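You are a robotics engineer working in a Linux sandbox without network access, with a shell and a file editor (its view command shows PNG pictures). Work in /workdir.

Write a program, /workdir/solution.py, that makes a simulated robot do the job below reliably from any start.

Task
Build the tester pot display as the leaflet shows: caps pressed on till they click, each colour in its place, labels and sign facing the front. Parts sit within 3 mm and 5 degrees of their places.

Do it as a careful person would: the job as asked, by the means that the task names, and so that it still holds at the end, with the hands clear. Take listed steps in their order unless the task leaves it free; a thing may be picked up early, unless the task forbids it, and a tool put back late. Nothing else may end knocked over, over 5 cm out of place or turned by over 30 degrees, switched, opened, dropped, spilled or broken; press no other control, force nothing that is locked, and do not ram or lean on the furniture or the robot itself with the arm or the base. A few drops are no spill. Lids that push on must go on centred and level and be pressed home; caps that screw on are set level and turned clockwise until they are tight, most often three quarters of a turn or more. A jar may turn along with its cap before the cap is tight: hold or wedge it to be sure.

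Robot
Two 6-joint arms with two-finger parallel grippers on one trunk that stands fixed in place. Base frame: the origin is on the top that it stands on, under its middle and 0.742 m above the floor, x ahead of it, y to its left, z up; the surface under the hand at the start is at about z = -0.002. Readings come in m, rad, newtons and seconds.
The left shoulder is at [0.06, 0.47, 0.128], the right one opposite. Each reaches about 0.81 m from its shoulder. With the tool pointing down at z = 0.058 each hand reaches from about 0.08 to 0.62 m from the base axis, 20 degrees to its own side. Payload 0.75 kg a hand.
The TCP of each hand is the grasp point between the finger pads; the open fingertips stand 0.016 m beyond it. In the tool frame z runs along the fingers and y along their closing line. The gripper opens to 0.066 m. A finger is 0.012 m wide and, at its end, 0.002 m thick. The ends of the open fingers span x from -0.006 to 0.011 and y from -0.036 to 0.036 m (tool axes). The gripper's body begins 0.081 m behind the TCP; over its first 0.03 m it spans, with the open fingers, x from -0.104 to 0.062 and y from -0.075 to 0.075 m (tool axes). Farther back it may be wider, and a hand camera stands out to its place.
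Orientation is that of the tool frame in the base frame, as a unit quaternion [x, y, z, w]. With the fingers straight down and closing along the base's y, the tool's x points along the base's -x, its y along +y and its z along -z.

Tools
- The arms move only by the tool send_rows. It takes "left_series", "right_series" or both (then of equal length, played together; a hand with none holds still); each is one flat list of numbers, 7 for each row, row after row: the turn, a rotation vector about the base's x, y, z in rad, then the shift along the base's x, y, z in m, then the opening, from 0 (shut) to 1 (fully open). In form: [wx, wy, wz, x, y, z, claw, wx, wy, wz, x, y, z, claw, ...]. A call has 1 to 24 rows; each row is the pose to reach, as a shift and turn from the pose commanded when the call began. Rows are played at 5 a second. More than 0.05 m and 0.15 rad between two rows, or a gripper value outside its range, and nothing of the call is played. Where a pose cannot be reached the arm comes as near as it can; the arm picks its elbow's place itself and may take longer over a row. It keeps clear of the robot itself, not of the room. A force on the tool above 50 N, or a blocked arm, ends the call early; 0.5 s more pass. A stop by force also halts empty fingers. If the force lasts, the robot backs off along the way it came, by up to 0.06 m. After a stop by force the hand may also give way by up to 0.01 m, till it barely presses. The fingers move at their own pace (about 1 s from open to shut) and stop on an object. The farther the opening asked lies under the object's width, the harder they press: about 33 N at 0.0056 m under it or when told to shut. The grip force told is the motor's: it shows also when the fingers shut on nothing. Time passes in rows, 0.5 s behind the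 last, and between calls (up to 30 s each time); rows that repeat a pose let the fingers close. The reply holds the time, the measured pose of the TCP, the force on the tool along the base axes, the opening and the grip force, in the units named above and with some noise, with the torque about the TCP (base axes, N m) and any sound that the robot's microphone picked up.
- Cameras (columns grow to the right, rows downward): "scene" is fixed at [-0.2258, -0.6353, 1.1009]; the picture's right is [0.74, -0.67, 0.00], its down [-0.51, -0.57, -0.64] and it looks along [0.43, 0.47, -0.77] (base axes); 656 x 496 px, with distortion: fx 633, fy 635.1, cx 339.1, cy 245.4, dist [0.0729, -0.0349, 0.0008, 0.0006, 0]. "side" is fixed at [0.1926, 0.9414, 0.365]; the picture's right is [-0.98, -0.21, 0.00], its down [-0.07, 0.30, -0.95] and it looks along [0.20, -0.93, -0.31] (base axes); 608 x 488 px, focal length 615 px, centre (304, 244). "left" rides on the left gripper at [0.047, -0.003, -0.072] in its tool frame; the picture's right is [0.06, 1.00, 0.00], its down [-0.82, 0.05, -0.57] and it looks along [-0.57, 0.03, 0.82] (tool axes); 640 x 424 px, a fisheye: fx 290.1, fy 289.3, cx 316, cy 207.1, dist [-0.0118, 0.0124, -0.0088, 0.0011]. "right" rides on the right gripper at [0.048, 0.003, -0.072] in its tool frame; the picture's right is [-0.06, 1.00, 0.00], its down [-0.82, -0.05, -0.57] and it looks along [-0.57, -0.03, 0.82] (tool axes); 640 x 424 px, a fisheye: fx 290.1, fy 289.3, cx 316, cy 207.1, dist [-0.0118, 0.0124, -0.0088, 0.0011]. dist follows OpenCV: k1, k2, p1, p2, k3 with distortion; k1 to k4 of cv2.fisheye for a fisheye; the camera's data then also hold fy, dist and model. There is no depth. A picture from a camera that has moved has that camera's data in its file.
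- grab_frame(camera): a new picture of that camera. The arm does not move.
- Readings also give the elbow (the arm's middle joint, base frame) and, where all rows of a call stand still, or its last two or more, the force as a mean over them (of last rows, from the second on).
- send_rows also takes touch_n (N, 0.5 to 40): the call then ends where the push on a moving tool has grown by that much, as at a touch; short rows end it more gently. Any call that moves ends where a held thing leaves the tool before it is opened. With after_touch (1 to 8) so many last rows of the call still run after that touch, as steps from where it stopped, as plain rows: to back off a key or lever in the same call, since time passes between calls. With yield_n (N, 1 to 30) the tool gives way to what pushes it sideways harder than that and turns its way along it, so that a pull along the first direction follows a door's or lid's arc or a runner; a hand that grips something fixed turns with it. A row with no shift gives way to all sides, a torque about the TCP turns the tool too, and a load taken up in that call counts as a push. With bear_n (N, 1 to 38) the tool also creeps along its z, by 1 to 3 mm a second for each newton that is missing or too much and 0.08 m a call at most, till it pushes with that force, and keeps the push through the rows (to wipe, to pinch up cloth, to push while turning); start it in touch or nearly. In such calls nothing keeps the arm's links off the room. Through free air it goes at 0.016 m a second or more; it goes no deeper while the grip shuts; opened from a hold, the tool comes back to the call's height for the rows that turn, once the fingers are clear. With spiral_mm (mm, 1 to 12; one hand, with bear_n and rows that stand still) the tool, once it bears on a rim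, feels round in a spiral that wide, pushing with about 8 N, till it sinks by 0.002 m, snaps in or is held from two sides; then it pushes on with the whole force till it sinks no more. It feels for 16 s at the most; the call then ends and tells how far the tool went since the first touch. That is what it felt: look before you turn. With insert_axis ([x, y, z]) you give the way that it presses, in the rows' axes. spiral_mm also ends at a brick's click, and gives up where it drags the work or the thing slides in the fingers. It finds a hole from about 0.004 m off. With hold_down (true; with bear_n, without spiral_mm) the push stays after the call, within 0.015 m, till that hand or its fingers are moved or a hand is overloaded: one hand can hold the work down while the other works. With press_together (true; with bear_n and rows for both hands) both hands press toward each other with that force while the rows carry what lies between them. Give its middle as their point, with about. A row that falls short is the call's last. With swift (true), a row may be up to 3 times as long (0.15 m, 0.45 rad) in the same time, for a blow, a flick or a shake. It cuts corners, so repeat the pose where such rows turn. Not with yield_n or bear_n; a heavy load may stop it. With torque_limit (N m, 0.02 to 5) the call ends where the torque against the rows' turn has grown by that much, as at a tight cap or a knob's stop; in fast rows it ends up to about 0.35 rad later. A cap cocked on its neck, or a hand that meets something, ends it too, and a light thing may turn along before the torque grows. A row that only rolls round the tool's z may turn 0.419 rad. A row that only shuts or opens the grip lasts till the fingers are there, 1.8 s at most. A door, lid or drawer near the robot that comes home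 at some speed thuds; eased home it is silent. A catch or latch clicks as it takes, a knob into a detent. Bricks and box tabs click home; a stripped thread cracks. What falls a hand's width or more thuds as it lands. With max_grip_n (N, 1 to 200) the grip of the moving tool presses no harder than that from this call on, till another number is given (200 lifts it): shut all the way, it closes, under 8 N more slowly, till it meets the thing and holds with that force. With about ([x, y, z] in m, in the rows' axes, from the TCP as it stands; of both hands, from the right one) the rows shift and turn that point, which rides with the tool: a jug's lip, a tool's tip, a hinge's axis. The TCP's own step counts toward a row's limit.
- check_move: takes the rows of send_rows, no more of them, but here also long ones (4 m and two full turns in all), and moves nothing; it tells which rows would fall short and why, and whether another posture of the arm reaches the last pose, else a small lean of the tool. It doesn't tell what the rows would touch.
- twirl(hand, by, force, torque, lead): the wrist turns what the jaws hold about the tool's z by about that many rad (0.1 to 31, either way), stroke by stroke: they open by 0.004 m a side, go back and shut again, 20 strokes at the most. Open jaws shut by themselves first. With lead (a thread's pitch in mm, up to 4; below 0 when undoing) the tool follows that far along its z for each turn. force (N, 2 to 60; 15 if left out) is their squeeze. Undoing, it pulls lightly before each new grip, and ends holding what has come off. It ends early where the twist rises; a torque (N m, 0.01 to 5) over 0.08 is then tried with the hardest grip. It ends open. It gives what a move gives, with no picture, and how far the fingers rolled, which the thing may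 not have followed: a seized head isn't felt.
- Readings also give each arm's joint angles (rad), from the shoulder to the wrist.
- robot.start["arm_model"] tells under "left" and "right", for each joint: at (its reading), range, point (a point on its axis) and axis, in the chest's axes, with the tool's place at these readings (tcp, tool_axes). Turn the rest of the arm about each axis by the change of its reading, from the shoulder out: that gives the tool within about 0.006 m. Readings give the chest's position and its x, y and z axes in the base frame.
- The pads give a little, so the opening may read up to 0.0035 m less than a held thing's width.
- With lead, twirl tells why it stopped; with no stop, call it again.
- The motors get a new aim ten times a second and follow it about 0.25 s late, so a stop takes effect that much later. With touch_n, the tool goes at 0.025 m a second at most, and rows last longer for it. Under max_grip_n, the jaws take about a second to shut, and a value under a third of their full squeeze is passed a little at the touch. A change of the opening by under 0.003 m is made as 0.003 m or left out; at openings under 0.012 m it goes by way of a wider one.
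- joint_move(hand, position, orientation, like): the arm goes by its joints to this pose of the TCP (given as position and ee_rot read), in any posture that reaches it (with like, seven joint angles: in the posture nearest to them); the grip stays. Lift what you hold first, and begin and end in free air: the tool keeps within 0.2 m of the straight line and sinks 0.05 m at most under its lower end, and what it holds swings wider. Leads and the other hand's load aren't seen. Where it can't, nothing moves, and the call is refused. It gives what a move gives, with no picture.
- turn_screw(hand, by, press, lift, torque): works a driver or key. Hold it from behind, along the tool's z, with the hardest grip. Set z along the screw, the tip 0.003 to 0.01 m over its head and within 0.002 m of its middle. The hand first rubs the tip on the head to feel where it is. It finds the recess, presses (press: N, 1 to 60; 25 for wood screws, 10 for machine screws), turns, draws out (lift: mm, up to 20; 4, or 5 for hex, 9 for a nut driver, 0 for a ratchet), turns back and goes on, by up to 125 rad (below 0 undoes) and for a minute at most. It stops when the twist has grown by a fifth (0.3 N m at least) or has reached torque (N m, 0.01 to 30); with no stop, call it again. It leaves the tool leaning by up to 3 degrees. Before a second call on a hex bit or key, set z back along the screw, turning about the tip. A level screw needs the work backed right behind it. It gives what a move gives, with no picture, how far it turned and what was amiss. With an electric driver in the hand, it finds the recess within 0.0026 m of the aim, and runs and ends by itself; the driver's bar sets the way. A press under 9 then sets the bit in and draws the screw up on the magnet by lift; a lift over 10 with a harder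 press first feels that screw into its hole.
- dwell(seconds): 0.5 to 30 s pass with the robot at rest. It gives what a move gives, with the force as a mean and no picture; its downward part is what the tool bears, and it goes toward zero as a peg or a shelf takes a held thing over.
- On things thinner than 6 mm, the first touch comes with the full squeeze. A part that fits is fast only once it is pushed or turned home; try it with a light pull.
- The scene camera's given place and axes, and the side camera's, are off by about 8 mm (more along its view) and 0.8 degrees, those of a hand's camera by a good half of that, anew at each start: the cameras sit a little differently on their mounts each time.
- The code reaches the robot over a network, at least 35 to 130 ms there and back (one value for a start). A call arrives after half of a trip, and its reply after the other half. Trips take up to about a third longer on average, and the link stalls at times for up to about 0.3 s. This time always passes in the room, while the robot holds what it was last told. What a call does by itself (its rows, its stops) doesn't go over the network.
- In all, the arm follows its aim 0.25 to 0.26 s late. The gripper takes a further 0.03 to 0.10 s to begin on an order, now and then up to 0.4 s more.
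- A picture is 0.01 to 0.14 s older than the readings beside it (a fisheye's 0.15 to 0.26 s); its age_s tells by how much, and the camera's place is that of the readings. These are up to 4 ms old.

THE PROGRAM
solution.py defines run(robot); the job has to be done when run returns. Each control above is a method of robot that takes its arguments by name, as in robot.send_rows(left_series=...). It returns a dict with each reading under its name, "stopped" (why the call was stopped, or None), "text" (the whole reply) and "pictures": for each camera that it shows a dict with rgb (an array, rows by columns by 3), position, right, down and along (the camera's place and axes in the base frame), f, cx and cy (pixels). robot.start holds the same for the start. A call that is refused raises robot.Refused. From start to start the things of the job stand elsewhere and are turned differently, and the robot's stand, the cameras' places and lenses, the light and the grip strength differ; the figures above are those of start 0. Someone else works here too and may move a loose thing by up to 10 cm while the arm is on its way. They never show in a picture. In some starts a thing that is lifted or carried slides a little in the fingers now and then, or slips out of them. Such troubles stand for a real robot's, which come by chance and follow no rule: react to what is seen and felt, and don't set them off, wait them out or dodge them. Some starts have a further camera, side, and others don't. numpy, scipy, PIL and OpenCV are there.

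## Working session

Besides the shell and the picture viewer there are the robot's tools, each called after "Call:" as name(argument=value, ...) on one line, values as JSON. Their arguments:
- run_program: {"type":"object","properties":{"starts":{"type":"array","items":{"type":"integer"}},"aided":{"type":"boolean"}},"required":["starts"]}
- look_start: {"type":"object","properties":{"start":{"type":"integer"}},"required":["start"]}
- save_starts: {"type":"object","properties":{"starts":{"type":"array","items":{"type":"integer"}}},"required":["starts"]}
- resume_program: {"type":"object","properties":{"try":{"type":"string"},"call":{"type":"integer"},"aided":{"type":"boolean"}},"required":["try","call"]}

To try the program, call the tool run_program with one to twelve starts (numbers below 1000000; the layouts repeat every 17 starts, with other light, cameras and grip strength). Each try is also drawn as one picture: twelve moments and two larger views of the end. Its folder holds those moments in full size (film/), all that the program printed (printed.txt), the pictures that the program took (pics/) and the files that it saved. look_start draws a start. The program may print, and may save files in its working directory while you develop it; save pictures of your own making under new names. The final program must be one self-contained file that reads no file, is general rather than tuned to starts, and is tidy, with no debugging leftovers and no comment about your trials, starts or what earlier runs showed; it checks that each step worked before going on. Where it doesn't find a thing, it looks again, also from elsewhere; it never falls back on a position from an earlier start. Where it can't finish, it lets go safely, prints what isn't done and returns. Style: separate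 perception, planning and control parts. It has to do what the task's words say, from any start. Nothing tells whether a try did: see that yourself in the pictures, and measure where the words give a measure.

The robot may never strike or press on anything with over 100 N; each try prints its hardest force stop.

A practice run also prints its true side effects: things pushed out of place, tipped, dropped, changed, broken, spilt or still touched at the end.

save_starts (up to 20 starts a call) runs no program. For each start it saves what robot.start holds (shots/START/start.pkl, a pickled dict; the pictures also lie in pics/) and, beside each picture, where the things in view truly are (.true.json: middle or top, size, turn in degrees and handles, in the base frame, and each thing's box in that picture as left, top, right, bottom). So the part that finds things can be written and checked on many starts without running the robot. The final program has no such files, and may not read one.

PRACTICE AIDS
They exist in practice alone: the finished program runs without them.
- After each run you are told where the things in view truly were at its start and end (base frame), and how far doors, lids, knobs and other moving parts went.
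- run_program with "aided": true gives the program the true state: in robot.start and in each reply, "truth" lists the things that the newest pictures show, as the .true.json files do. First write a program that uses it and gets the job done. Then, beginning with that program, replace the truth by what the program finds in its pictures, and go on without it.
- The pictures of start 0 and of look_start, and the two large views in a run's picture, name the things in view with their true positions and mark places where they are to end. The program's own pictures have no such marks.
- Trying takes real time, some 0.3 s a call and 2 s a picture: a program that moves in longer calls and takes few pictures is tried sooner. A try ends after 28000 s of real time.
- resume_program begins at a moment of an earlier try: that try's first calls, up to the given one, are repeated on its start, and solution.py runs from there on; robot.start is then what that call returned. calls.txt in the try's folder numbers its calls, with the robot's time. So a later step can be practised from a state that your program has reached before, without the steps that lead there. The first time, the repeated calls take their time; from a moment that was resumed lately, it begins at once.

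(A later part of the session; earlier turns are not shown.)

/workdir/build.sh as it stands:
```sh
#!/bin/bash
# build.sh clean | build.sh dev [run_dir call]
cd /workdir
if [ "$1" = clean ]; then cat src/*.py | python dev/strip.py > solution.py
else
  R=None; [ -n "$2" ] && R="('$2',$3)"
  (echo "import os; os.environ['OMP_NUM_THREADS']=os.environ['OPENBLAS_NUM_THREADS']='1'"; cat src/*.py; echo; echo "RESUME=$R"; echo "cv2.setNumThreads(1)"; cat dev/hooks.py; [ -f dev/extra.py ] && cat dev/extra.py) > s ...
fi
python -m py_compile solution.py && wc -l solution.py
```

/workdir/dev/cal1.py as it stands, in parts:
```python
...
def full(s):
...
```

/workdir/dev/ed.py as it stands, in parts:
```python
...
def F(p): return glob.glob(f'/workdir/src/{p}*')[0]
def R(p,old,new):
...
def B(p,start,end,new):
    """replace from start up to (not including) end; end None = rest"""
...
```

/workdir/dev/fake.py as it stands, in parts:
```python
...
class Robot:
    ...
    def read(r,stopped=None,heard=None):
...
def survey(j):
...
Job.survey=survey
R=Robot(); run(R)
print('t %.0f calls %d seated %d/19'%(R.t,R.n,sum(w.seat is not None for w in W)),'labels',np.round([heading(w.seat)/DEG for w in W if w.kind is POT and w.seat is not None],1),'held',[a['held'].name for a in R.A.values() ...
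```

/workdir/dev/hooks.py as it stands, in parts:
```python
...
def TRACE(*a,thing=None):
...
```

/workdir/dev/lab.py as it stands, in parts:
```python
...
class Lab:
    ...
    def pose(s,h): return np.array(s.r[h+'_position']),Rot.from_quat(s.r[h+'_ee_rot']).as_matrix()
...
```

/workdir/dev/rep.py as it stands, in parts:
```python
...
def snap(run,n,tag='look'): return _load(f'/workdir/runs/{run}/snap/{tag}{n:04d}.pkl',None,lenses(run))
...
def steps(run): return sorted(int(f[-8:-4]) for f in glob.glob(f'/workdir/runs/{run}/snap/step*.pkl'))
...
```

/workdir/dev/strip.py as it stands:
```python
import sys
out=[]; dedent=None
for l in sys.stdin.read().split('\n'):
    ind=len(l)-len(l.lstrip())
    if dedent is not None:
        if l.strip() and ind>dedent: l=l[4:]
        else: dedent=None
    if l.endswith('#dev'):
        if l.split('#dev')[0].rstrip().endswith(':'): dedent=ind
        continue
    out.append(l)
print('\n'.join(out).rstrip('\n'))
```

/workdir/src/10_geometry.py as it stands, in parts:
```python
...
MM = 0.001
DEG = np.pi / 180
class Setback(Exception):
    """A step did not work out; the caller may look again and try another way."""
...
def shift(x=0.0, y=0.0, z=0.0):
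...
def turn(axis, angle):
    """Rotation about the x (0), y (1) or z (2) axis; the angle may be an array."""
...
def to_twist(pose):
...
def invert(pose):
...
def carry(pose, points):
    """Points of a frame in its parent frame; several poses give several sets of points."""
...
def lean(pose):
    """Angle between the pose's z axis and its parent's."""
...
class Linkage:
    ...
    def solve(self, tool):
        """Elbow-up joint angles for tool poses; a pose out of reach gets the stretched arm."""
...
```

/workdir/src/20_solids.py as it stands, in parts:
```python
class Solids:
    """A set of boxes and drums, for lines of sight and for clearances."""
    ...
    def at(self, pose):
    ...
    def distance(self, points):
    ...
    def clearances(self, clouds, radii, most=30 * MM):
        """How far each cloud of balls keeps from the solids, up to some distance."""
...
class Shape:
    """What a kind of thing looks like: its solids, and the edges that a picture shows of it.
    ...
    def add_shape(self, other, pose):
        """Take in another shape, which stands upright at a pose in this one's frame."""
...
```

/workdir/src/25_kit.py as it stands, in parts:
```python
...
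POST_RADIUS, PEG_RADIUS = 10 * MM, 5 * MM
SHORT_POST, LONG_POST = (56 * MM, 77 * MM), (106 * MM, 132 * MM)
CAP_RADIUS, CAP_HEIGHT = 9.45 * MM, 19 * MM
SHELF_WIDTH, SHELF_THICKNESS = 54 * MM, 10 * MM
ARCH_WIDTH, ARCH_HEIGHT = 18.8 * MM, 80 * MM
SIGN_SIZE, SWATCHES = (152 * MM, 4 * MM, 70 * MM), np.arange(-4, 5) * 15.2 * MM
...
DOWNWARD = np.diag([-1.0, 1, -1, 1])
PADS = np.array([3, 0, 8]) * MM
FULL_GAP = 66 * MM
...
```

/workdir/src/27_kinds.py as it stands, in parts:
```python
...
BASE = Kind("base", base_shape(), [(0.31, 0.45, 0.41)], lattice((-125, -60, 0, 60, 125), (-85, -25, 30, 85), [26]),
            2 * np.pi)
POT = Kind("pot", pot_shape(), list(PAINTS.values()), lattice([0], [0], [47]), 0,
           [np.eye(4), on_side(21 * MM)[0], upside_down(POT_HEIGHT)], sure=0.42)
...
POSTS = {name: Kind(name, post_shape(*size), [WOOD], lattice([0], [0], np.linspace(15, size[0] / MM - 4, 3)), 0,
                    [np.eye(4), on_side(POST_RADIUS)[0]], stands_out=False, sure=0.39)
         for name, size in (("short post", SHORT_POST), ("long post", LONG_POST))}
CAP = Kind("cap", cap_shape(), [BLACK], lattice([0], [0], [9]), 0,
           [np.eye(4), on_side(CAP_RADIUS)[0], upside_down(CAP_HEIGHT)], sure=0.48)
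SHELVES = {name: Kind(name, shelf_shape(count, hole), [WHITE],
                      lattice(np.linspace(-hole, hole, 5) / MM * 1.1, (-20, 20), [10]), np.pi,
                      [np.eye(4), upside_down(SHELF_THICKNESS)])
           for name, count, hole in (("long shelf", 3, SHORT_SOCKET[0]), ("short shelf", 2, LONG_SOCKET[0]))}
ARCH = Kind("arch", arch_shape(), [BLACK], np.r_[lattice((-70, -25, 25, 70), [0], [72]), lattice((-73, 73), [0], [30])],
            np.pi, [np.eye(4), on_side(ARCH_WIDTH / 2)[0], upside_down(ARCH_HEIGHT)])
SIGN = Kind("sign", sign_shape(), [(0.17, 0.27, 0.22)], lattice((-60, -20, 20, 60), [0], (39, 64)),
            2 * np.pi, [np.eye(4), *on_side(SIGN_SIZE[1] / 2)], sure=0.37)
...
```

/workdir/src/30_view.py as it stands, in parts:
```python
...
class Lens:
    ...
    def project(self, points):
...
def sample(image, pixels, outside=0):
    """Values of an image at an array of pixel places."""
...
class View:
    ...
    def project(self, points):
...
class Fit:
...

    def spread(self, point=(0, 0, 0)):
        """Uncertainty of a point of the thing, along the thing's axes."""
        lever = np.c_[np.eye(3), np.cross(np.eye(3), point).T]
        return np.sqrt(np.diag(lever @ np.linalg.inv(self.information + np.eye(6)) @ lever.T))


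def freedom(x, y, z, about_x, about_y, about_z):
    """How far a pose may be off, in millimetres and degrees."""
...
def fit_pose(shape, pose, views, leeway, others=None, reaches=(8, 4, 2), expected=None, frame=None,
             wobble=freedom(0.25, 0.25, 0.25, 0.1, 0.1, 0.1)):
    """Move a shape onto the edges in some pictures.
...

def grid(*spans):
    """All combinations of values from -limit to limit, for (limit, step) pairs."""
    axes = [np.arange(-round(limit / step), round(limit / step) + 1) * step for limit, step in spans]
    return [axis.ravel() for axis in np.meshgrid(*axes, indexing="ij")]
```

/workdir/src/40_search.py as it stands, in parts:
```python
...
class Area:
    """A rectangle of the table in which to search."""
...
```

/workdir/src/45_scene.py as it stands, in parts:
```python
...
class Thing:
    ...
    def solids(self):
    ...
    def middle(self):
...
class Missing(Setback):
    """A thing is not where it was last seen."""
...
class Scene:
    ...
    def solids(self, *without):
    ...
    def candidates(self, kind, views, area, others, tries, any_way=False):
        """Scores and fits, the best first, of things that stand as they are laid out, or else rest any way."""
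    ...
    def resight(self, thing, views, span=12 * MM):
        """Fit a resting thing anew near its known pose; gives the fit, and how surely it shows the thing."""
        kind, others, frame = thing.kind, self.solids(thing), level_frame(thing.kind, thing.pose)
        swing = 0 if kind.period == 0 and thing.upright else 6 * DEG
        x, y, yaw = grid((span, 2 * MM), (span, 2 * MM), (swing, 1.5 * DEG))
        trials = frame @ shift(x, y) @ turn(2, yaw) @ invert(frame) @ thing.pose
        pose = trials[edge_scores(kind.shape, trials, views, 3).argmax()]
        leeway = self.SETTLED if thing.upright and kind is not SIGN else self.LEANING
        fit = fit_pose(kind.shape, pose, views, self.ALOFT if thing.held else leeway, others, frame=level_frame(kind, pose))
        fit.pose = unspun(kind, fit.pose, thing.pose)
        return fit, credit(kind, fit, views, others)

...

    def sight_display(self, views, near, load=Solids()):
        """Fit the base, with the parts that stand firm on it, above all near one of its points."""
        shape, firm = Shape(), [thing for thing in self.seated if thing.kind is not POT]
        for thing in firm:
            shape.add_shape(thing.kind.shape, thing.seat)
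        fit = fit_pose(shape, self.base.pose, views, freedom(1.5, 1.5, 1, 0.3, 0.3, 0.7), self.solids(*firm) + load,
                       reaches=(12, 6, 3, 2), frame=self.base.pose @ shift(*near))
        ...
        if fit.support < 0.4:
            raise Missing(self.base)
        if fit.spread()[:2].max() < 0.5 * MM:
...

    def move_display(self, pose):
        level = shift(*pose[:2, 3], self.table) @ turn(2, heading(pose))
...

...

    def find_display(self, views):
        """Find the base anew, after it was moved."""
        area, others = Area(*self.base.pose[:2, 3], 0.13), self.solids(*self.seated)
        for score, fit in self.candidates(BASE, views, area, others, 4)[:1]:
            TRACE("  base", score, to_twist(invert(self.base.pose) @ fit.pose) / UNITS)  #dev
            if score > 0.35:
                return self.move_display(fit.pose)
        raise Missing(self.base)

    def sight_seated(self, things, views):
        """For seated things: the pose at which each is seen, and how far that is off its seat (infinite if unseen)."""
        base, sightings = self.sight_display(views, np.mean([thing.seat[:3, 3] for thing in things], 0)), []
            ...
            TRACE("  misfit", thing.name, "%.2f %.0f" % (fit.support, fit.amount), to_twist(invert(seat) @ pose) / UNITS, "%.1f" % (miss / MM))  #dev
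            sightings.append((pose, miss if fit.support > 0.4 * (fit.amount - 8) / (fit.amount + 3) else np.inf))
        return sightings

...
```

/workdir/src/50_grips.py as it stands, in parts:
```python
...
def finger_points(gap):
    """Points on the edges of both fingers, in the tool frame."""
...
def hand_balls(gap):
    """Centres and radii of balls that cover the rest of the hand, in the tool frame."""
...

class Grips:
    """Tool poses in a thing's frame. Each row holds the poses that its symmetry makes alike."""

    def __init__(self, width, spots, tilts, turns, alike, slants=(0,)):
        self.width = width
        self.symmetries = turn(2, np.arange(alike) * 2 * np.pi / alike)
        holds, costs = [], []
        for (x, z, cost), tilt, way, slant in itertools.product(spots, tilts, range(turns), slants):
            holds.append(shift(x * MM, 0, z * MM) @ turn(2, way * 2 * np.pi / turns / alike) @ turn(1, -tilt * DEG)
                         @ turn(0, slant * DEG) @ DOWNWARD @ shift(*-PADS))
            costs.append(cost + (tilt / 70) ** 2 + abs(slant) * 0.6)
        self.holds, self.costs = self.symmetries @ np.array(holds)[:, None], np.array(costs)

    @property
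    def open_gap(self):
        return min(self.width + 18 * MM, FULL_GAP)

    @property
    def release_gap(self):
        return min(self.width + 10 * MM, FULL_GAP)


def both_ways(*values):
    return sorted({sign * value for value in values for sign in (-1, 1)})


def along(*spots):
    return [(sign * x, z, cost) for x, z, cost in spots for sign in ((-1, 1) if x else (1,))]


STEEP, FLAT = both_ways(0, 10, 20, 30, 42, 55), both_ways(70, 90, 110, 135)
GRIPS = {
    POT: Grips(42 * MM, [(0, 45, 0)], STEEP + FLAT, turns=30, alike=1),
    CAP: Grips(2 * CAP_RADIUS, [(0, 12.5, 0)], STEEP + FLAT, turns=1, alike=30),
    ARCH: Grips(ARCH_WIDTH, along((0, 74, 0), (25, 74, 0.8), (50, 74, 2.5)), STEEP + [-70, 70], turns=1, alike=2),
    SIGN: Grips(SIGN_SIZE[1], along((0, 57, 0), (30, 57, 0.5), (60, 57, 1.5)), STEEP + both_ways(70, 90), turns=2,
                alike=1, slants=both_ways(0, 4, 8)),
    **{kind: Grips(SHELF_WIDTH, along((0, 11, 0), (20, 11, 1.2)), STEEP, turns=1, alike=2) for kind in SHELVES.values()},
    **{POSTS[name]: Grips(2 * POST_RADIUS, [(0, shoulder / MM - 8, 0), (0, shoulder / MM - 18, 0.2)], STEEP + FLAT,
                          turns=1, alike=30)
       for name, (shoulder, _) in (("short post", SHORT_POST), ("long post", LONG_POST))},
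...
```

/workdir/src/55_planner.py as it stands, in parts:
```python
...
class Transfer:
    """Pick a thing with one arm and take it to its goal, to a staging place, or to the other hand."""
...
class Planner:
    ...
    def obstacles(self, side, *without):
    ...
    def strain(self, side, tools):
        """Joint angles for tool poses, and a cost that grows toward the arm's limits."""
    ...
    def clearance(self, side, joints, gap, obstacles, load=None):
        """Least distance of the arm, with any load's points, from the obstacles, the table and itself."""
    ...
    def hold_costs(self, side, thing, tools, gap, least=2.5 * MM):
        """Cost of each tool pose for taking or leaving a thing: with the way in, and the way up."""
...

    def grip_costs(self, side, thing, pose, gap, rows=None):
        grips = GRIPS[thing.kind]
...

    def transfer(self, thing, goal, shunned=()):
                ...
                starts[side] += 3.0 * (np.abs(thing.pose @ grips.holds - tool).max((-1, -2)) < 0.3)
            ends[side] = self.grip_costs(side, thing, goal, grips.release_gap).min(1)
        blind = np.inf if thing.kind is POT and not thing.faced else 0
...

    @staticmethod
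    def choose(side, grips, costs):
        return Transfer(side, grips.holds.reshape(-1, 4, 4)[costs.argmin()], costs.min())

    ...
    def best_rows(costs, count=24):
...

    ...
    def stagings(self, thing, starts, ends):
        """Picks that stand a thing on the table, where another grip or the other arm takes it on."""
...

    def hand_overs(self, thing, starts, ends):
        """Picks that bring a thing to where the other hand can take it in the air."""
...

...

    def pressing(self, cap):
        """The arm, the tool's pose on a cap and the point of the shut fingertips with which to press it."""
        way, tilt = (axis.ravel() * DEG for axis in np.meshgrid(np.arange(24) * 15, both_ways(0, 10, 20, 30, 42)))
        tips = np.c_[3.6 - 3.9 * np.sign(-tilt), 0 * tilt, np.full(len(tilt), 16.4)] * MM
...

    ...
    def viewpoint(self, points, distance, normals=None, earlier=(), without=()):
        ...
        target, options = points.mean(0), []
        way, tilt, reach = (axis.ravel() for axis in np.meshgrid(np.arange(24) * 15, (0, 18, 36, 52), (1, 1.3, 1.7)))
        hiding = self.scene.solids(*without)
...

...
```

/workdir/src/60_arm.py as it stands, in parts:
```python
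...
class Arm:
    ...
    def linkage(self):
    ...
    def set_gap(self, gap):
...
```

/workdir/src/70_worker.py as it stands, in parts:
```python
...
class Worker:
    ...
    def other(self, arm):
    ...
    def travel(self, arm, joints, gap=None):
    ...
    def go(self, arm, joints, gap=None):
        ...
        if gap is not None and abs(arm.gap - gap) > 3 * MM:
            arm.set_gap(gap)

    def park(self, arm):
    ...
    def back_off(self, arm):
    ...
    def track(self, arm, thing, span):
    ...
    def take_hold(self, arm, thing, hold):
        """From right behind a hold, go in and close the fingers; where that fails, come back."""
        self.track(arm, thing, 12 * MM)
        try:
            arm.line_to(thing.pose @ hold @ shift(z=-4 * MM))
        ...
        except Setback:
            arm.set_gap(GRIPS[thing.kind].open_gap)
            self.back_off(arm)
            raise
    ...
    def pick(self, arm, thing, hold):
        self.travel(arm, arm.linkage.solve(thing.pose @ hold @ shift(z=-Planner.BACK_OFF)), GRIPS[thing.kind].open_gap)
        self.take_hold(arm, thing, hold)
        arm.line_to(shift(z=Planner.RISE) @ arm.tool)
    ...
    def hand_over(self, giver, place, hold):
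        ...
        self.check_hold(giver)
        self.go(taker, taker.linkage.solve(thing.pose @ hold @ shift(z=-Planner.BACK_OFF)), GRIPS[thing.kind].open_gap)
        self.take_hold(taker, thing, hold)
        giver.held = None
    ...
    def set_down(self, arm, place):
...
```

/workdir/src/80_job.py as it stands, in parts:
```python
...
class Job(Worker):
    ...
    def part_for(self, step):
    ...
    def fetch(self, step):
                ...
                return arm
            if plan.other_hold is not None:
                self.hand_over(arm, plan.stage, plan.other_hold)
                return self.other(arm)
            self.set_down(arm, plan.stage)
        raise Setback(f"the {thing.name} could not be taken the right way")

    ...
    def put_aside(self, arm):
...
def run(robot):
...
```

```bash
cd /workdir && sed -n 1,171p src/25_kit.py; grep -n "PADS\|FULL_GAP =" src/10* src/42* | head
```

```text
# ======================================================================================
# The kit and the hand (each thing's frame lies in the middle of its underside; -y is its front)
# ======================================================================================

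BASE_SIZE = (270 * MM, 186 * MM, 26 * MM)
RECESS_RADIUS, SOCKET_RADIUS = 22.1 * MM, 10.35 * MM
PITCH, FRONT_ROW = 64 * MM, -61 * MM
SHORT_SOCKET, LONG_SOCKET = (105 * MM, 3 * MM), (73 * MM, 67 * MM)
POT_RADIUS, POT_HEIGHT = 20.3 * MM, 52 * MM
LABEL_ANGLE, LABEL_HEIGHTS = 65 * DEG, (9 * MM, 36 * MM)
POST_RADIUS, PEG_RADIUS = 10 * MM, 5 * MM
SHORT_POST, LONG_POST = (56 * MM, 77 * MM), (106 * MM, 132 * MM)
CAP_RADIUS, CAP_HEIGHT = 9.45 * MM, 19 * MM
SHELF_WIDTH, SHELF_THICKNESS = 54 * MM, 10 * MM
ARCH_WIDTH, ARCH_HEIGHT = 18.8 * MM, 80 * MM
SIGN_SIZE, SWATCHES = (152 * MM, 4 * MM, 70 * MM), np.arange(-4, 5) * 15.2 * MM
RACK_HEIGHT, RACK_HOLES = 21 * MM, np.array([-90, -30, 30, 90]) * MM


def row_of(count):
    return (np.arange(count) - (count - 1) / 2) * PITCH


def base_shape():
    shape = Shape(tone=-1, spacing=5 * MM)
    length, width, height = BASE_SIZE
    shape.add_box(length, width, 0, height, foot=False)
    for x in row_of(4):
        shape.circle(RECESS_RADIUS, height, x, FRONT_ROW, sunk=True)
    for (x, y), sign in itertools.product((SHORT_SOCKET, LONG_SOCKET), (-1, 1)):
        shape.circle(SOCKET_RADIUS, height, sign * x, y, sunk=True)
    return shape


def pot_shape(with_label=False):
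    shape = Shape(spacing=3 * MM)
    shape.add_drum(POT_RADIUS, 0, 38 * MM, rims=())
    shape.add_drum(21 * MM, 38 * MM, POT_HEIGHT - MM, rims=())
    shape.circle(20.6 * MM, POT_HEIGHT)
    shape.circle(POT_RADIUS - 0.2 * MM, 1.8 * MM, face=-1)
    if with_label:
        for side in (-1, 1):
            out = np.array([side * np.sin(LABEL_ANGLE), -np.cos(LABEL_ANGLE), 0])
            shape.line(*(POT_RADIUS * out + z * UP for z in LABEL_HEIGHTS), out, out)
    return shape


def post_shape(shoulder, height):
    shape = Shape(spacing=3 * MM)
    shape.add_drum(POST_RADIUS, 0, shoulder, rims=(1,))
    shape.circle(POST_RADIUS - 0.2 * MM, 1.5 * MM, face=-1)
    shape.add_drum(PEG_RADIUS, shoulder, height - 1.5 * MM, rims=())
    shape.circle(3.6 * MM, height)
    shape.solids += drum(3.6 * MM, shoulder, height)
    return shape


def cap_shape():
    shape = Shape(tone=-1, spacing=2 * MM)
    shape.add_drum(CAP_RADIUS, 0, 16 * MM)
    shape.circle(6 * MM, CAP_HEIGHT)
    shape.solids += drum(6 * MM, 0, CAP_HEIGHT)
    return shape


def shelf_shape(recesses, hole):
    shape = Shape(tone=1, spacing=5 * MM)
    shape.add_box(2 * hole + 32 * MM, SHELF_WIDTH, 0, SHELF_THICKNESS)
    for x in row_of(recesses):
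        shape.circle(RECESS_RADIUS, SHELF_THICKNESS, x, sunk=True)
    for x in (-hole, hole):
        shape.circle(5.5 * MM, SHELF_THICKNESS, x, sunk=True)
    return shape


def arch_shape():
    shape = Shape(tone=-1, spacing=4 * MM)
    shape.add_box(169 * MM, ARCH_WIDTH, 63.3 * MM, ARCH_HEIGHT)
    for side in (-1, 1):
        shape.add_drum(9.1 * MM, 0, 63.3 * MM, side * LONG_SOCKET[0], rims=(-1,))
        ends = [(x, side * 2.6 * MM, ARCH_HEIGHT) for x in (-77 * MM, 77 * MM)]
        shape.line(*ends, UP, UP, darker=(0, -side, 0))
    return shape


def sign_shape():
    shape, front = Shape(spacing=5 * MM), (0, -1, 0)
    length, thickness, height = SIGN_SIZE
    shape.add_box(length, thickness, 0, height)
    for x, side in itertools.product(SWATCHES, (-1, 1)):
        low, high = ((x + side * 6.8 * MM, -thickness / 2, z) for z in (17.5 * MM, 34.5 * MM))
        shape.line(low, high, front, front)
    for z in (17.5 * MM, 34.5 * MM):
        shape.line((SWATCHES[0], -thickness / 2, z), (SWATCHES[-1], -thickness / 2, z), front, front)
    return shape


def rack_shape():
    shape = Shape(spacing=5 * MM)
    shape.add_box(236 * MM, 50 * MM, 0, RACK_HEIGHT)
    for x in RACK_HOLES:
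        shape.circle(11.6 * MM, RACK_HEIGHT, x, sunk=True)
    return shape


def cup_shape():
    shape = Shape(spacing=4 * MM)
    shape.add_drum(25 * MM, 0, 75 * MM)
    shape.circle(21.6 * MM, 75 * MM, sunk=True)
    return shape


def leaflet_shape():
    shape = Shape(tone=1, spacing=10 * MM)
    shape.add_box(420 * MM, 4 * MM, 0, 301 * MM)
    shape.solids += box([-0.21, 0, 0], [0.21, 0.06, 0.28]) + box([-0.21, 0, 0], [0.21, 0.12, 0.17])
    return shape


DOWNWARD = np.diag([-1.0, 1, -1, 1])
PADS = np.array([3, 0, 8]) * MM
FULL_GAP = 66 * MM


def hand_pose(x, y, z, yaw, tilt=0.0):
    """The tool's pose with the fingers down, its camera looking toward `yaw` and raised by `tilt`."""
    return shift(x, y, z) @ turn(2, yaw) @ turn(1, -tilt) @ DOWNWARD


def finger_shape(gap):
    """The two straight edges of each finger that the hand's own camera sees against the room."""
    shape = Shape(spacing=1.5 * MM)
    toward_camera = (1, 0, 0)
    for sign in (-1, 1):
        outer = (np.array([[8.86, 2.66, 14], [17.34, 21.22, -28]]) * MM + [0, gap / 2, 0]) * [1, sign, 1]
        inner = (np.array([[-2.17, 0.22, 14], [-20.25, 5.31, -36]]) * MM + [0, gap / 2, 0]) * [1, sign, 1]
        shape.line(*outer, toward_camera, toward_camera, darker=(0, -sign, 0))
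        shape.line(*inner, toward_camera, toward_camera, darker=(0, sign, 0))
    return shape


def finger_hulls(gap):
    """Corners of convex pieces that together cover the fingers, in the tool frame."""
    blade = [(8.5, 0, 16.5), (8.5, 2, 16.5), (-1.3, 0, 16.5), (-1.3, 2, 16.5), (20, 5.5, -38), (19.5, 25.5, -38),
             (-34, 8, -70), (-34, 33, -70), (10, 8, -62), (10, 33, -62)]
    angles = np.linspace(0, 2 * np.pi, 14, endpoint=False)
    knuckle = [(14.5 + 13.5 * np.cos(a), y, -52.5 + 14.5 * np.sin(a)) for a in angles for y in (6.5, 32)]
    carriage = list(itertools.product((-34, 16), (12, 42), (-85, -58)))
    rail = list(itertools.product((-25, 20), (-40, 45), (-95, -78)))
    return [(np.array(piece) * MM + [0, gap / 2, 0]) * [1, sign, 1]
            for piece in (blade, knuckle, carriage, rail) for sign in (-1, 1)]


def arm_solids(linkage, joints, with_hand=True):
    upper, fore, tool = linkage.frames(joints)
    elbow, wrist = fore[:3, 3], carry(tool, [0, 0, -linkage.HAND])
    solids = rod(linkage.shoulder, carry(upper, [0, 0, 0.32]), 35 * MM) + rod(elbow, wrist, 42 * MM)
    if with_hand:
        solids += (box([-0.03, -0.07, -0.085], [0.03, 0.07, 0.018]) + box([-0.04, -0.08, -0.23], [0.065, 0.08, -0.06])
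                   + box([-0.11, -0.03, -0.16], [0, 0.03, -0.08])).at(tool)
    return solids


def robot_solids(table):
    """The trunk and the feet of the arms."""
    solids = drum(58 * MM, table, 0.06) + drum(40 * MM, table, 1.0)
    for y in (-0.47, 0.47):
        solids += drum(108 * MM, table, 20 * MM, 0.06, y) + drum(68 * MM, table, 0.16, 0.06, y)
    return solids
```

```bash
cd /workdir && cp -r src backup/src_ctx6 && cat dev/ed.py && cat dev/ft.sh && grep -n "class Eye" -A62 src/42_calibration.py | head -100
```

```text
"""tiny edit helper: R(file prefix, old, new)"""
import glob
def F(p): return glob.glob(f'/workdir/src/{p}*')[0]
def R(p,old,new):
    s=open(F(p)).read(); assert s.count(old)==1,(p,s.count(old),old[:60]); open(F(p),'w').write(s.replace(old,new))
def B(p,start,end,new):
    """replace from start up to (not including) end; end None = rest"""
    s=open(F(p)).read(); assert s.count(start)==1,(p,s.count(start),start); i=s.index(start); k=len(s) if end is None else s.index(end,i+1)
    open(F(p),'w').write(s[:i]+new+s[k:])
#!/bin/bash
# ft.sh "args1" "args2" ... : run fake.py, two at a time
i=0; for a in "$@"; do i=$((i+1)); echo "$a tag=$i"; done | xargs -P2 -I{} bash -c 'o=$(python /workdir/dev/fake.py {} 2>&1 | grep -v "^cpu" | uniq -w 10 | tail -${N:-8} | cut -c1-200); echo "== {}"; echo "$o"'
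17:class Eye:
18-    """A hand camera, with the errors of its arm: joint readings (6), camera mount (6), stand (5)."""
19-
20-    STEADY = freedom(0.25, 0.1, 0.5, 0.1, 0.1, 0.2)
21-    LIKELY_ERRORS = np.r_[np.array([1, 1, 1, 2.5, 2.5, 2.5]) * DEG, freedom(4, 4, 7, 0.5, 0.5, 0.5),
22-                          freedom(4, 4, 2, 0.5, 0.5, 0)[:5]]
23-
24-    def __init__(self, start, side):
25-        self.side, self.stated_linkage = side, Linkage(side)
26-        picture = start["pictures"][side]
27-        self.lens = Lens(picture)
28-        self.stated_mount, self.mounts_read = invert(tool_reading(start, side)) @ pose_of(picture), 1
29-        self.errors = np.zeros(17)
30-        self.disc = np.uint8(self.lens.rays[..., 2] > np.cos(Lens.FIELD)) * 255
31-        self.masks = {}
32-        self.white = np.full(3, 220, np.float32)
33-
34-    @property
35-    def offsets(self):
36-        return self.errors[:6]
37-
38-    @property
39-    def mount(self):
40-        return self.stated_mount @ from_twist(self.errors[6:12])
41-
42-    @property
43-    def linkage(self):
44-        return Linkage(self.side, self.errors[12:])
45-
46-    def clear_of_fingers(self, gap):
47-        key = (round(gap / MM), *np.round(self.errors[6:9] / MM))
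48-        if key not in self.masks:
49-            self.masks = dict(list(self.masks.items())[-12:])
50-            self.masks[key] = self.disc.copy()
51-            for hull in finger_hulls(gap):
52-                self.masks[key][self.lens.covered(carry(invert(self.mount), hull), 0.014)] = 0
53-        return self.masks[key]
54-
55-    def read_mount(self, picture, joints):
56-        """Average the camera's stated place on the hand over all pictures; each reading is rounded."""
57-        self.mounts_read += 1
58-        change = to_twist(invert(self.stated_linkage.tool(joints) @ self.stated_mount) @ pose_of(picture))
59-        self.stated_mount = self.stated_mount @ from_twist(change / self.mounts_read)
60-
61-    def view(self, picture, gap, screens):
62-        joints = self.stated_linkage.solve(pose_of(picture) @ invert(self.stated_mount))
63-        screens = screens + arm_solids(self.linkage, joints, with_hand=False)
64-        return self.place(View(self.side, self.lens, np.asarray(picture["rgb"]), joints, gap, screens=screens))
65-
66-    def place(self, view):
67-        """Give a view the camera pose that follows from the errors known so far."""
68-        view.tool = self.linkage.tool(view.read_joints + self.offsets)
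69-        view.pose = view.tool @ self.mount
70-        view.clear, view.white = self.clear_of_fingers(view.gap), self.white
71-        return view
72-
73-    def balance(self, views):
74-        """Take the lightest of the nearly colourless pixels for white."""
75-        pixels = np.concatenate([view.rgb[::4, ::4][view.clear[::4, ::4] > 0] for view in views])
76-        pixels = pixels[(pixels.max(1) < 250) & (pixels.min(1) > 0.75 * pixels.max(1))]
77-        self.white = np.median(pixels[pixels.min(1) >= np.percentile(pixels.min(1), 85)], 0).astype(np.float32)
78-
79-    def sight_fingers(self, views, search=False):
```

```bash
cd /workdir/dev && python - <<'EOF'
from ed import *
B('50','class Grips:',None,'''class Grips:
    """The holds on a kind that keep the hand's body off it. Each row has those that its symmetry makes alike."""

    def __init__(self, kind, width, alike, options):
        self.kind, self.width = kind, width
        self.open_gap, self.narrow_gap = (min(width + room, FULL_GAP) for room in (18 * MM, 10 * MM))
        self.symmetries = turn(2, np.arange(alike) * 2 * np.pi / alike)
        poses, costs = (np.array(column) for column in zip(*options))
        centres, radii = hand_balls(width)
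        clear = kind.shape.solids.clearances(carry(poses, centres), radii) > 3 * MM
        self.holds, self.costs = self.symmetries @ poses[clear, None], costs[clear]


def holds(spots, tilts, ways=(0,), slants=(0,)):
    """Tool poses in a thing's frame, each with a cost, for spots (x, z, cost) in millimetres and angles in degrees."""
    spots = [(side * x, z, cost) for x, z, cost in spots for side in ((-1, 1) if x else (1,))]
    return [(shift(x * MM, 0, z * MM) @ turn(2, way * DEG) @ turn(1, -tilt * DEG) @ turn(0, slant * DEG)
             @ DOWNWARD @ shift(*-PADS), cost + min((tilt / 70) ** 2, 2) + 0.6 * abs(slant))
            for (x, z, cost), tilt, way, slant in itertools.product(spots, tilts, ways, slants)]


def both_ways(*values):
    return sorted({sign * value for value in values for sign in (-1, 1)})


ABOVE, ASIDE, BELOW = both_ways(0, 10, 20, 30, 42, 55), both_ways(70, 90, 110, 135), [-160, 160, 180]
GRIPS = {grips.kind: grips for grips in (
    Grips(POT, 42 * MM, 1, holds([(0, 45, 0)], ABOVE + ASIDE, range(0, 360, 12))
          + holds([(0, 10, 1)], ASIDE + BELOW, range(0, 360, 45))),
    Grips(CAP, 2 * CAP_RADIUS, 30, holds([(0, 12.5, 0)], ABOVE + ASIDE) + holds([(0, 4, 0)], BELOW)),
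    Grips(ARCH, ARCH_WIDTH, 2, holds([(0, 74, 0), (25, 74, 0.8), (50, 74, 2.5)], ABOVE + both_ways(70))
          + holds([(73, 15, 5), (73, 42, 5)], both_ways(70, 90, 110), [90])),
    Grips(SIGN, SIGN_SIZE[1], 1, holds([(0, 57, 0), (30, 57, 0.5), (60, 57, 1.5)], ABOVE + both_ways(70, 90),
                                       (0, 180), both_ways(0, 4, 8))),
    *(Grips(kind, SHELF_WIDTH, 2, holds([(0, 11, 0), (20, 11, 1.2), (40, 11, 4)], ABOVE)
            + holds([(20, 1, 0), (40, 1, 1)], BELOW)) for kind in SHELVES.values()),
    *(Grips(POSTS[name], 2 * POST_RADIUS, 30, holds([(0, top / MM - 8, 0), (0, top / MM - 18, 0.2)], ABOVE + ASIDE)
            + holds([(0, 8, 0.3), (0, 0.45 * top / MM, 0.3)], ASIDE))
      for name, (top, _) in (("short post", SHORT_POST), ("long post", LONG_POST))))}
''')
import re
for p in('55','70'):
    s=open(F(p)).read().replace('release_gap','narrow_gap'); open(F(p),'w').write(s)
B('55','    def grip_costs(','    @staticmethod\n    def choose','''    def seat_costs(self, side, thing, tools, least=2.5 * MM):
        """Cost of each tool pose for leaving a thing. Over the display, the hand's camera should see the base."""
        base, eye = self.scene.base.pose, self.arms[side].eye
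        marks = carry(invert(shift(z=self.RISE) @ tools.reshape(-1, 4, 4) @ eye.mount), carry(base, BASE.probes))
        seen = (sample(eye.disc, eye.lens.project(marks)) > 0).mean(-1).reshape(tools.shape[:-2])
        over_base = np.linalg.norm(tools[..., :2, 3] - base[:2, 3], axis=-1) < BASE.reach
        blindness = 5 * over_base * np.maximum(1 - 2 * seen, 0) ** 2
        return self.hold_costs(side, thing, tools, GRIPS[thing.kind].narrow_gap, least) + blindness

    def opening(self, side, thing, hold):
        """How far to open the fingers for a pick: less where the room is tight."""
        grips = GRIPS[thing.kind]
        roomy = np.isfinite(self.hold_costs(side, thing, thing.pose @ hold, grips.open_gap))
        return grips.open_gap if roomy else grips.narrow_gap

    def transfer(self, thing, goal, shunned=()):
        """The best next pick for a thing; `shunned` lists (side, tool pose) of picks that have failed."""
        grips, starts, ends = GRIPS[thing.kind], {}, {}
        start = shift(z=0 if thing.upright else 2 * MM) @ thing.pose
        for side in self.arms:
            wide, narrow = (self.hold_costs(side, thing, start @ grips.holds, gap)
                            for gap in (grips.open_gap, grips.narrow_gap))
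            starts[side] = np.minimum(wide, narrow + 2) + grips.costs[:, None]
            for tool in (tool for failed_side, tool in shunned if failed_side == side):
                starts[side] += 3.0 * (np.abs(thing.pose @ grips.holds - tool).max((-1, -2)) < 0.3)
            ends[side] = self.seat_costs(side, thing, goal @ grips.holds).min(1)
        blind = np.inf if thing.kind is POT and not thing.faced else 0
        plans = [self.choose(side, grips, starts[side] + ends[side][:, None] + blind) for side in self.arms]
        ends = {side: costs + grips.costs for side, costs in ends.items()}
        if min(plan.cost for plan in plans) > 4 and thing.kind not in (SIGN, ARCH):
            plans += self.stagings(thing, starts, ends)
        if min(plan.cost for plan in plans) > (4 if thing.kind in (SIGN, ARCH) else 9):
            plans += self.hand_overs(thing, starts, ends)
        plan = min(plans, key=lambda each: each.cost)
        if not np.isfinite(plan.cost):
            raise Setback(f"no way was found to take the {thing.name} to its place")
        return replace(plan, hold=invert(thing.pose) @ start @ plan.hold)

''')
R('55','''            first[side] = rows, (self.grip_costs(side, thing, places[:, None, None], grips.narrow_gap, rows).min(2)
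                                 + starts[side].min(1)[rows])
            rows = self.best_rows(ends[side])
            onward = self.grip_costs(side, thing, places[:, None, None], grips.open_gap, rows).min(2) + ends[side][rows]
            second = np.minimum(second, onward.min(1, initial=np.inf))''','''            leaving = self.hold_costs(side, thing, places[:, None, None] @ grips.holds[rows], grips.narrow_gap)
            first[side] = rows, leaving.min(2) + starts[side].min(1)[rows]
            rows = self.best_rows(ends[side])
            taking = self.hold_costs(side, thing, places[:, None, None] @ grips.holds[rows], grips.open_gap)
            second = np.minimum(second, (taking.min(2) + ends[side][rows]).min(1, initial=np.inf))''')
B('55','    def hand_overs(','    def pressing(','''    def meeting_places(self, thing):
        """Poses in the air between the arms; for a thing that has to be turned over, also on its side."""
        pitches = (0,) if thing.upright else both_ways(0, 45, 90)
        x, y, z, yaw, pitch = combinations((0.2, 0.3), (-0.15, 0, 0.15), (0.2, 0.26), range(0, 360, 30), pitches)
        places = shift(x, y, z) @ turn(2, yaw * DEG) @ turn(1, pitch * DEG)
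        places = places[self.scene.solids(thing).clearances(carry(places, thing.kind.skin), 0.0) > 25 * MM]
        return self.random.permutation(places)[:200]

    @staticmethod
    def hand_distances(first, second, gap):
        """How far apart two hands are, for each pair out of two lists of holds."""
        centres, radii = hand_balls(gap)
        points = np.r_[centres, finger_points(gap)]
        radii = np.r_[radii + 5 * MM, np.full(len(points) - len(radii), 2 * MM)]
        return np.array([[(cdist(one, other) - radii - radii[:, None]).min() for other in carry(second, points)]
                         for one in carry(first, points)])

    def hand_overs(self, thing, starts, ends):
        """Picks that bring a thing to where the other hand can take it in the air."""
        grips, places, plans = GRIPS[thing.kind], self.meeting_places(thing), []
        options = grips.holds.reshape(-1, 4, 4)
        for giver, taker in itertools.permutations(self.arms):
            start, end = starts[giver].ravel(), np.repeat(ends[taker], len(grips.symmetries))
            given, taken = self.best_rows(start, 60), self.best_rows(end + self.random.random(len(end)), 60)
            if not len(given) or not len(taken) or not len(places):
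                continue
            apart = self.hand_distances(options[given], options[taken], grips.width)
            giving, taking = (self.hold_costs(side, thing, places[:, None] @ options[rows], grips.open_gap) + costs[rows]
                              for side, rows, costs in ((giver, given, start), (taker, taken, end)))
            costs = giving[:, :, None] + taking[:, None] + np.where(apart > MM, 20 * MM / np.maximum(apart, MM), np.inf)
            place, first, second = np.unravel_index(costs.argmin(), costs.shape)
            plans.append(Transfer(giver, options[given[first]], 3 + 0.7 * costs.min(), places[place],
                                  options[taken[second]]))
        return plans

    def placing(self, side, thing, hold, goal):
        """Of the poses that look like the goal, the one that this hold reaches best."""
        goals = goal @ GRIPS[thing.kind].symmetries
        costs = self.seat_costs(side, thing, goals @ hold, least=-MM)
        swing = np.abs(self.arms[side].linkage.solve(goals @ hold) - self.arms[side].joints).max(1)
        if not np.isfinite(costs.min()):
            raise Setback(f"the {thing.name} cannot be set down from this hold")
        return goals[(costs + 0.1 * swing).argmin()]

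''')
R('55','''way, tilt = (axis.ravel() * DEG for axis in np.meshgrid(np.arange(24) * 15, both_ways(0, 10, 20, 30, 42)))''','''way, tilt = combinations(range(0, 360, 15), both_ways(0, 10, 20, 30, 42)) * DEG''')
R('55','''(axis.ravel() for axis in np.meshgrid(np.arange(24) * 15, (0, 18, 36, 52), (1, 1.3, 1.7)))''','''combinations(range(0, 360, 15), (0, 18, 36, 52), (1, 1.3, 1.7))''')
B('30','def grid(',None,'''def combinations(*values):
    """All combinations out of some lists of values, as one row for each list."""
    return np.array([axis.ravel() for axis in np.meshgrid(*values, indexing="ij")], float)


def grid(*spans):
    """All combinations of values from -limit to limit, for (limit, step) pairs."""
    return combinations(*(np.arange(-round(limit / step), round(limit / step) + 1) * step for limit, step in spans))
''')
R('70','''        self.track(arm, thing, 12 * MM)
        try:''','''        gap = arm.gap
        self.track(arm, thing, 12 * MM)
        try:''')
R('70','''            arm.set_gap(GRIPS[thing.kind].open_gap)
            self.back_off(arm)''','''            arm.set_gap(gap)
            self.back_off(arm)''')
R('70','''        self.travel(arm, arm.linkage.solve(thing.pose @ hold @ shift(z=-Planner.BACK_OFF)), GRIPS[thing.kind].open_gap)
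''','''        behind = arm.linkage.solve(thing.pose @ hold @ shift(z=-Planner.BACK_OFF))
        self.travel(arm, behind, self.planner.opening(arm.side, thing, hold))
''')
R('70','''        self.go(taker, taker.linkage.solve(thing.pose @ hold @ shift(z=-Planner.BACK_OFF)), GRIPS[thing.kind].open_gap)
''','''        behind = taker.linkage.solve(thing.pose @ hold @ shift(z=-Planner.BACK_OFF))
        self.go(taker, behind, GRIPS[thing.kind].open_gap)
''')
R('80','''            if plan.other_hold is not None:
                self.hand_over(arm, plan.stage, plan.other_hold)
                return self.other(arm)
            self.set_down(arm, plan.stage)
''','''            if plan.other_hold is None:
                self.set_down(arm, plan.stage)
                continue
            self.hand_over(arm, plan.stage, plan.other_hold)
            if thing.kind is not POT or thing.faced:
                return self.other(arm)
            self.put_aside(self.other(arm))
''')
# display
B('45','    def sight_display(','    def move_display','''    def fit_display(self, pose, views, near=(0, 0, 0), load=Solids()):
        """Fit the base, with the parts that stand firm on it, above all near one of its points."""
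        shape, others = Shape(), self.solids(*self.seated) + load
        for thing in self.seated:
            if thing.kind is POT:
                others += POT.shape.solids.at(pose @ thing.seat)
            else:
                shape.add_shape(thing.kind.shape, thing.seat)
        return fit_pose(shape, pose, views, freedom(1.5, 1.5, 1, 0.3, 0.3, 0.7), others, (12, 6, 3, 2),
                        frame=pose @ shift(*near))

    def sight_display(self, views, near, load=Solids()):
        """The base's pose as these pictures show it."""
        fit = self.fit_display(self.base.pose, views, near, load)
        TRACE("  display", "%.2f %.0f" % (fit.support, fit.amount), to_twist(invert(self.base.pose @ shift(*near)) @ fit.pose @ shift(*near)) / UNITS, fit.spread(near) / MM)  #dev
        if fit.refuted:
            raise Missing(self.base)
        if fit.spread()[:2].max() < 0.5 * MM:
            self.move_display(fit.pose)
        return fit.pose

''')
B('45','    def find_display(','    def sight_seated','''    def find_display(self, views):
        """Find the base anew, after it was moved."""
        area, others = Area(*self.base.pose[:2, 3], 0.13), self.solids(*self.seated)
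        poses = [self.base.pose] + [fit.pose for _, fit in self.candidates(BASE, views, area, others, 6)]
        fit = max((self.fit_display(pose, views) for pose in poses), key=lambda each: each.support)
        TRACE("  base", "%.2f %.0f" % (fit.support, fit.amount), to_twist(invert(self.base.pose) @ fit.pose) / UNITS)  #dev
        if fit.refuted:
            raise Missing(self.base)
        self.move_display(fit.pose)

''')
R('45','miss if fit.support > 0.4 * (fit.amount - 8) / (fit.amount + 3) else np.inf','np.inf if fit.refuted else miss')
R('30','''    def spread(self, point''','''    @property
    def refuted(self):
        """Whether edges that should show clearly are not there."""
        return self.support < 0.4 * (self.amount - 8) / (self.amount + 3)

    def spread(self, point''')
R('45','''        swing = 0 if kind.period == 0 and thing.upright else 6 * DEG
''','''        if thing.held:
            frame[:3, :3] = views[0].tool[:3, :3]
        swing = 0 if kind.period == 0 and thing.upright else 6 * DEG
''')
EOF
head -20 ../src/10*; grep -n "def carry" -A8 ../src/10*; grep -n "def invert" -A6 ../src/10*
```

```text
"""Build the tester pot display with two arms and their hand cameras.

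The file has five parts: geometry, the shapes of the kit, perception, planning and control.
Lengths are in metres, angles in radians, and a pose is a 4 x 4 matrix in the robot's base frame.
"""
import itertools
from collections import Counter
from contextlib import suppress
from dataclasses import dataclass, field, replace

import cv2
import numpy as np
from scipy.optimize import least_squares, linear_sum_assignment
from scipy.spatial.transform import Rotation

MM = 0.001
DEG = np.pi / 180


class Setback(Exception):
65:def carry(pose, points):
66-    """Points of a frame in its parent frame; several poses give several sets of points."""
67-    points = np.asarray(points)
68-    if pose.ndim == 2:
69-        return points @ pose[:3, :3].T + pose[:3, 3]
70-    return points @ np.swapaxes(pose[..., :3, :3], -1, -2) + pose[..., None, :3, 3]
71-
72-
73-def unit(vectors):
61:def invert(pose):
62-    return np.linalg.inv(pose)
63-
64-
65-def carry(pose, points):
66-    """Points of a frame in its parent frame; several poses give several sets of points."""
67-    points = np.asarray(points)
```

```bash
cd /workdir/dev && python - <<'EOF'
from ed import *
R('10','from scipy.spatial.transform','from scipy.spatial.distance import cdist\nfrom scipy.spatial.transform')
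s=open('fake.py').read()
s=s.replace("R=Robot(); run(R)","""R=Robot()
if 'plan' in OPT:
    OPT['skip']=0; j=Job(R); j.survey(); out=[]; t0=time.time()
    for st in j.steps:
        t=j.part_for(st)
        try:
            p=j.planner.transfer(t,base.pose@st.seat); h=p.hold if p.other_hold is None else p.other_hold
            if p.cost>2: out.append('%s %s %.1f %s%.0f'%(st.name,p.side[0],p.cost,'' if p.stage is None else 'STAGE ' if p.other_hold is None else 'AIR ',np.arctan2(-h[2,0],-h[2,2])/DEG))
        except Setback as e: out.append('%s NOWAY'%st.name)
        t.seat=st.seat; t.pose=base.pose@st.seat
    print('%.0fs'%(time.time()-t0),' | '.join(out)); sys.exit()
run(R)""")
open('fake.py','w').write(s)
EOF
cd .. && ./build.sh dev && for i in $(seq 0 16); do echo "$i plan=1 tag=$((i%2))x$i"; done | xargs -P2 -I{} bash -c 'echo "{}: $(python dev/fake.py {} 2>&1 | tail -3)"' | sed 's/plan=1 tag=[0-9x]*//'; rm -rf runs/fake?x*
```

```text
2602 solution.py
0 : 4s cap r 3.8 -42 | long post r 2.1 -42 | sign r 2.8 30
1 : 5s 
2 : 5s green l 2.5 STAGE -0 | sign r 2.3 -55
3 : 5s arch l 5.5 AIR -30
4 : 4s green r 3.3 55 | arch l 2.1 -55 | sign r 3.9 -30
5 : 4s sign r 2.5 -55
6 : 4s cap r 3.3 -42 | sign r 3.2 30
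7 : 5s 
8 : 6s short shelf r 3.6 STAGE -0 | sign r 4.9 AIR -30
9 : 5s 
10 : 4s 
11 : 5s green l 2.3 42 | pink l 2.3 -42 | arch l 5.5 AIR -30
12 : 5s sign r 5.1 AIR -42
13 : 5s short shelf r 2.7 -42 | sign r 5.0 AIR -42
14 : 5s arch l 5.5 AIR -30 | sign r 3.1 10
15 : 5s cap r 2.5 -42 | sign r 6.2 AIR -55
16 : 4s cap r 2.2 -30
```

```bash
cd /workdir && time N=5 dev/ft.sh "8 skip=14 stop=15 drop:short_shelf:1" "1 skip=6 stop=7 drop:long_shelf:1" "2 skip=0 stop=1 drop:red:2" "3 skip=9 stop=10 drop:teal:1" "5 skip=7 stop=8 drop:cap:2" "7 skip=7 stop=8 drop:cap:1" "9 skip=17 stop=18 drop:arch:1" "5 skip=12 stop=13 drop:long_post:1" "10 skip=4 stop=5 drop:short_post:1" "4 skip=17"
```

```text
== 1 skip=6 stop=7 drop:long_shelf:1 tag=2
   !! ['drop', 'long shelf', '1']
Setback: the right arm was stopped: the held thing left the tool.
The display is built.
t 143 calls 112 seated 7/19 labels [0.0 0.0 0.0 0.0] held []
== 8 skip=14 stop=15 drop:short_shelf:1 tag=1
   !! ['drop', 'short shelf', '1']
Setback: the right arm was stopped: the held thing left the tool.
The display is built.
t 134 calls 110 seated 15/19 labels [0.0 0.0 0.0 0.0 0.0 0.0 0.0] held []
== 2 skip=0 stop=1 drop:red:2 tag=3
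   !! ['drop', 'red', '2']
Setback: the left arm was stopped: the held thing left the tool.
   released red at [ 261.1 -117.6   67.2] lean 179
The display is built.
t 252 calls 187 seated 0/19 labels [] held []
== 3 skip=9 stop=10 drop:teal:1 tag=4
   released teal at [102.8  79.8  42.9] lean 175
Setback: the teal is not where it was.
   released teal at [380.8 -50.3 112.3] lean 178
The display is built.
t 439 calls 320 seated 9/19 labels [0.0 0.0 0.0 0.0] held []
== 5 skip=7 stop=8 drop:cap:2 tag=5
   !! ['drop', 'cap', '2']
Setback: the right arm was stopped: the held thing left the tool.
Setback: no way was found to take the cap to its place.
Not done: cap.
t 87 calls 66 seated 7/19 labels [0.0 0.0 0.0 0.0] held []
== 7 skip=7 stop=8 drop:cap:1 tag=6
   !! ['drop', 'cap', '1']
Setback: the right arm was stopped: the held thing left the tool.
Setback: no way was found to take the cap to its place.
Not done: cap.
t 87 calls 66 seated 7/19 labels [0.0 0.0 0.0 0.0] held []
== 9 skip=17 stop=18 drop:arch:1 tag=7
   !! ['drop', 'arch', '1']
Setback: the left arm was stopped: the held thing left the tool.
The display is built.
t 148 calls 112 seated 18/19 labels [0.0 0.0 0.0 0.0 0.0 0.0 0.0 0.0 0.0] held []
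== 10 skip=4 stop=5 drop:short_post:1 tag=9
   !! ['drop', 'short post', '1']
Setback: the right arm was stopped: the held thing left the tool.
The display is built.
t 102 calls 87 seated 5/19 labels [0.0 0.0 0.0 0.0] held []
== 5 skip=12 stop=13 drop:long_post:1 tag=8
   !! ['drop', 'long post', '1']
Setback: the right arm was stopped: the held thing left the tool.
The display is built.
t 138 calls 109 seated 13/19 labels [0.0 0.0 0.0 0.0 0.0 0.0 0.0] held []
== 4 skip=17 tag=10
The display is built.
t 102 calls 94 seated 19/19 labels [0.0 0.0 0.0 0.0 0.0 0.0 0.0 0.0 0.0] held []
real	1m13.371s
user	2m11.622s
sys	0m5.340s
```

```bash
cd /workdir && grep -h "traces" runs/fake5/trace.txt runs/fake6/trace.txt | cut -c1-170; cd dev; cat > why.py <<'EOF'
from rep import *
run,name=sys.argv[1:3]; j=snap(run,steps(run)[-1],'step'); P=j.planner
st=next(s for s in j.steps if s not in j.placed); t=j.part_for(st); g=GRIPS[t.kind]
print(t.name,t.middle/MM,lean(t.pose)/DEG,'near',sorted((round(o.solids.distance(carry(t.pose,t.kind.skin)).min()/MM),o.name) for o in j.scene.things if o is not t)[:4],'fix',j.scene.fixtures.distance(t.middle[None])/MM,'clutter',j.scene.clutter.distance(t.middle[None])/MM)
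for side in j.arms:
    T=(shift(z=.002)@t.pose@g.holds).reshape(-1,4,4); q,c=P.strain(side,T); ok=np.isfinite(c)
    cl=P.clearance(side,q[ok],g.narrow_gap,P.obstacles(side,t)) if ok.any() else np.zeros(1)
    print(side,'reach',ok.sum(),'best clearance',np.sort(cl)[-5:]/MM,'starts',np.isfinite(P.hold_costs(side,t,T,g.narrow_gap)).sum())
EOF
python why.py fake5 cap; python why.py fake6 cap
```

```text
36 48s   traces cap 0.66 [431.0 -268.3 8.9] 180 0.58 [424.1 -350.2 -10.1] 0 0.57 [431.0 -268.2 -7.4] 0
51 73s   traces cap 0.73 [431.0 -268.3 8.9] 180 0.60 [431.0 -268.3 -7.1] 0 0.06 [420.8 -286.6 25.6] 108
37 53s   traces cap 0.56 [476.5 -36.8 0.9] 93 0.36 [465.1 -233.8 -0.3] 91 0.35 [484.9 -39.4 -9.3] 0
51 72s   traces cap 0.60 [476.9 -37.1 0.3] 90 0.25 [485.3 -39.7 -8.8] 0 0.06 [474.2 -18.6 12.4] 97
cap [ 431.   -268.35   -0.58] 179.98117131967237 near [(61, 'short shelf'), (63, 'cap'), (126, 'sign'), (136, 'rack')] fix [114.99] clutter [223.91]
left reach 0 best clearance [0.] starts 0
right reach 220 best clearance [12.52 12.52 12.52 12.52 12.52] starts 101
cap [485.94 -40.09   0.3 ] 90.02459334702559 near [(56, 'leaflet'), (109, 'base'), (177, 'short shelf'), (178, 'long shelf')] fix [185.08] clutter [250.28]
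left reach 96 best clearance [2.4  2.4  2.43 2.79 5.61] starts 2
right reach 97 best clearance [3.75 3.75 5.61 5.64 6.01] starts 6
```

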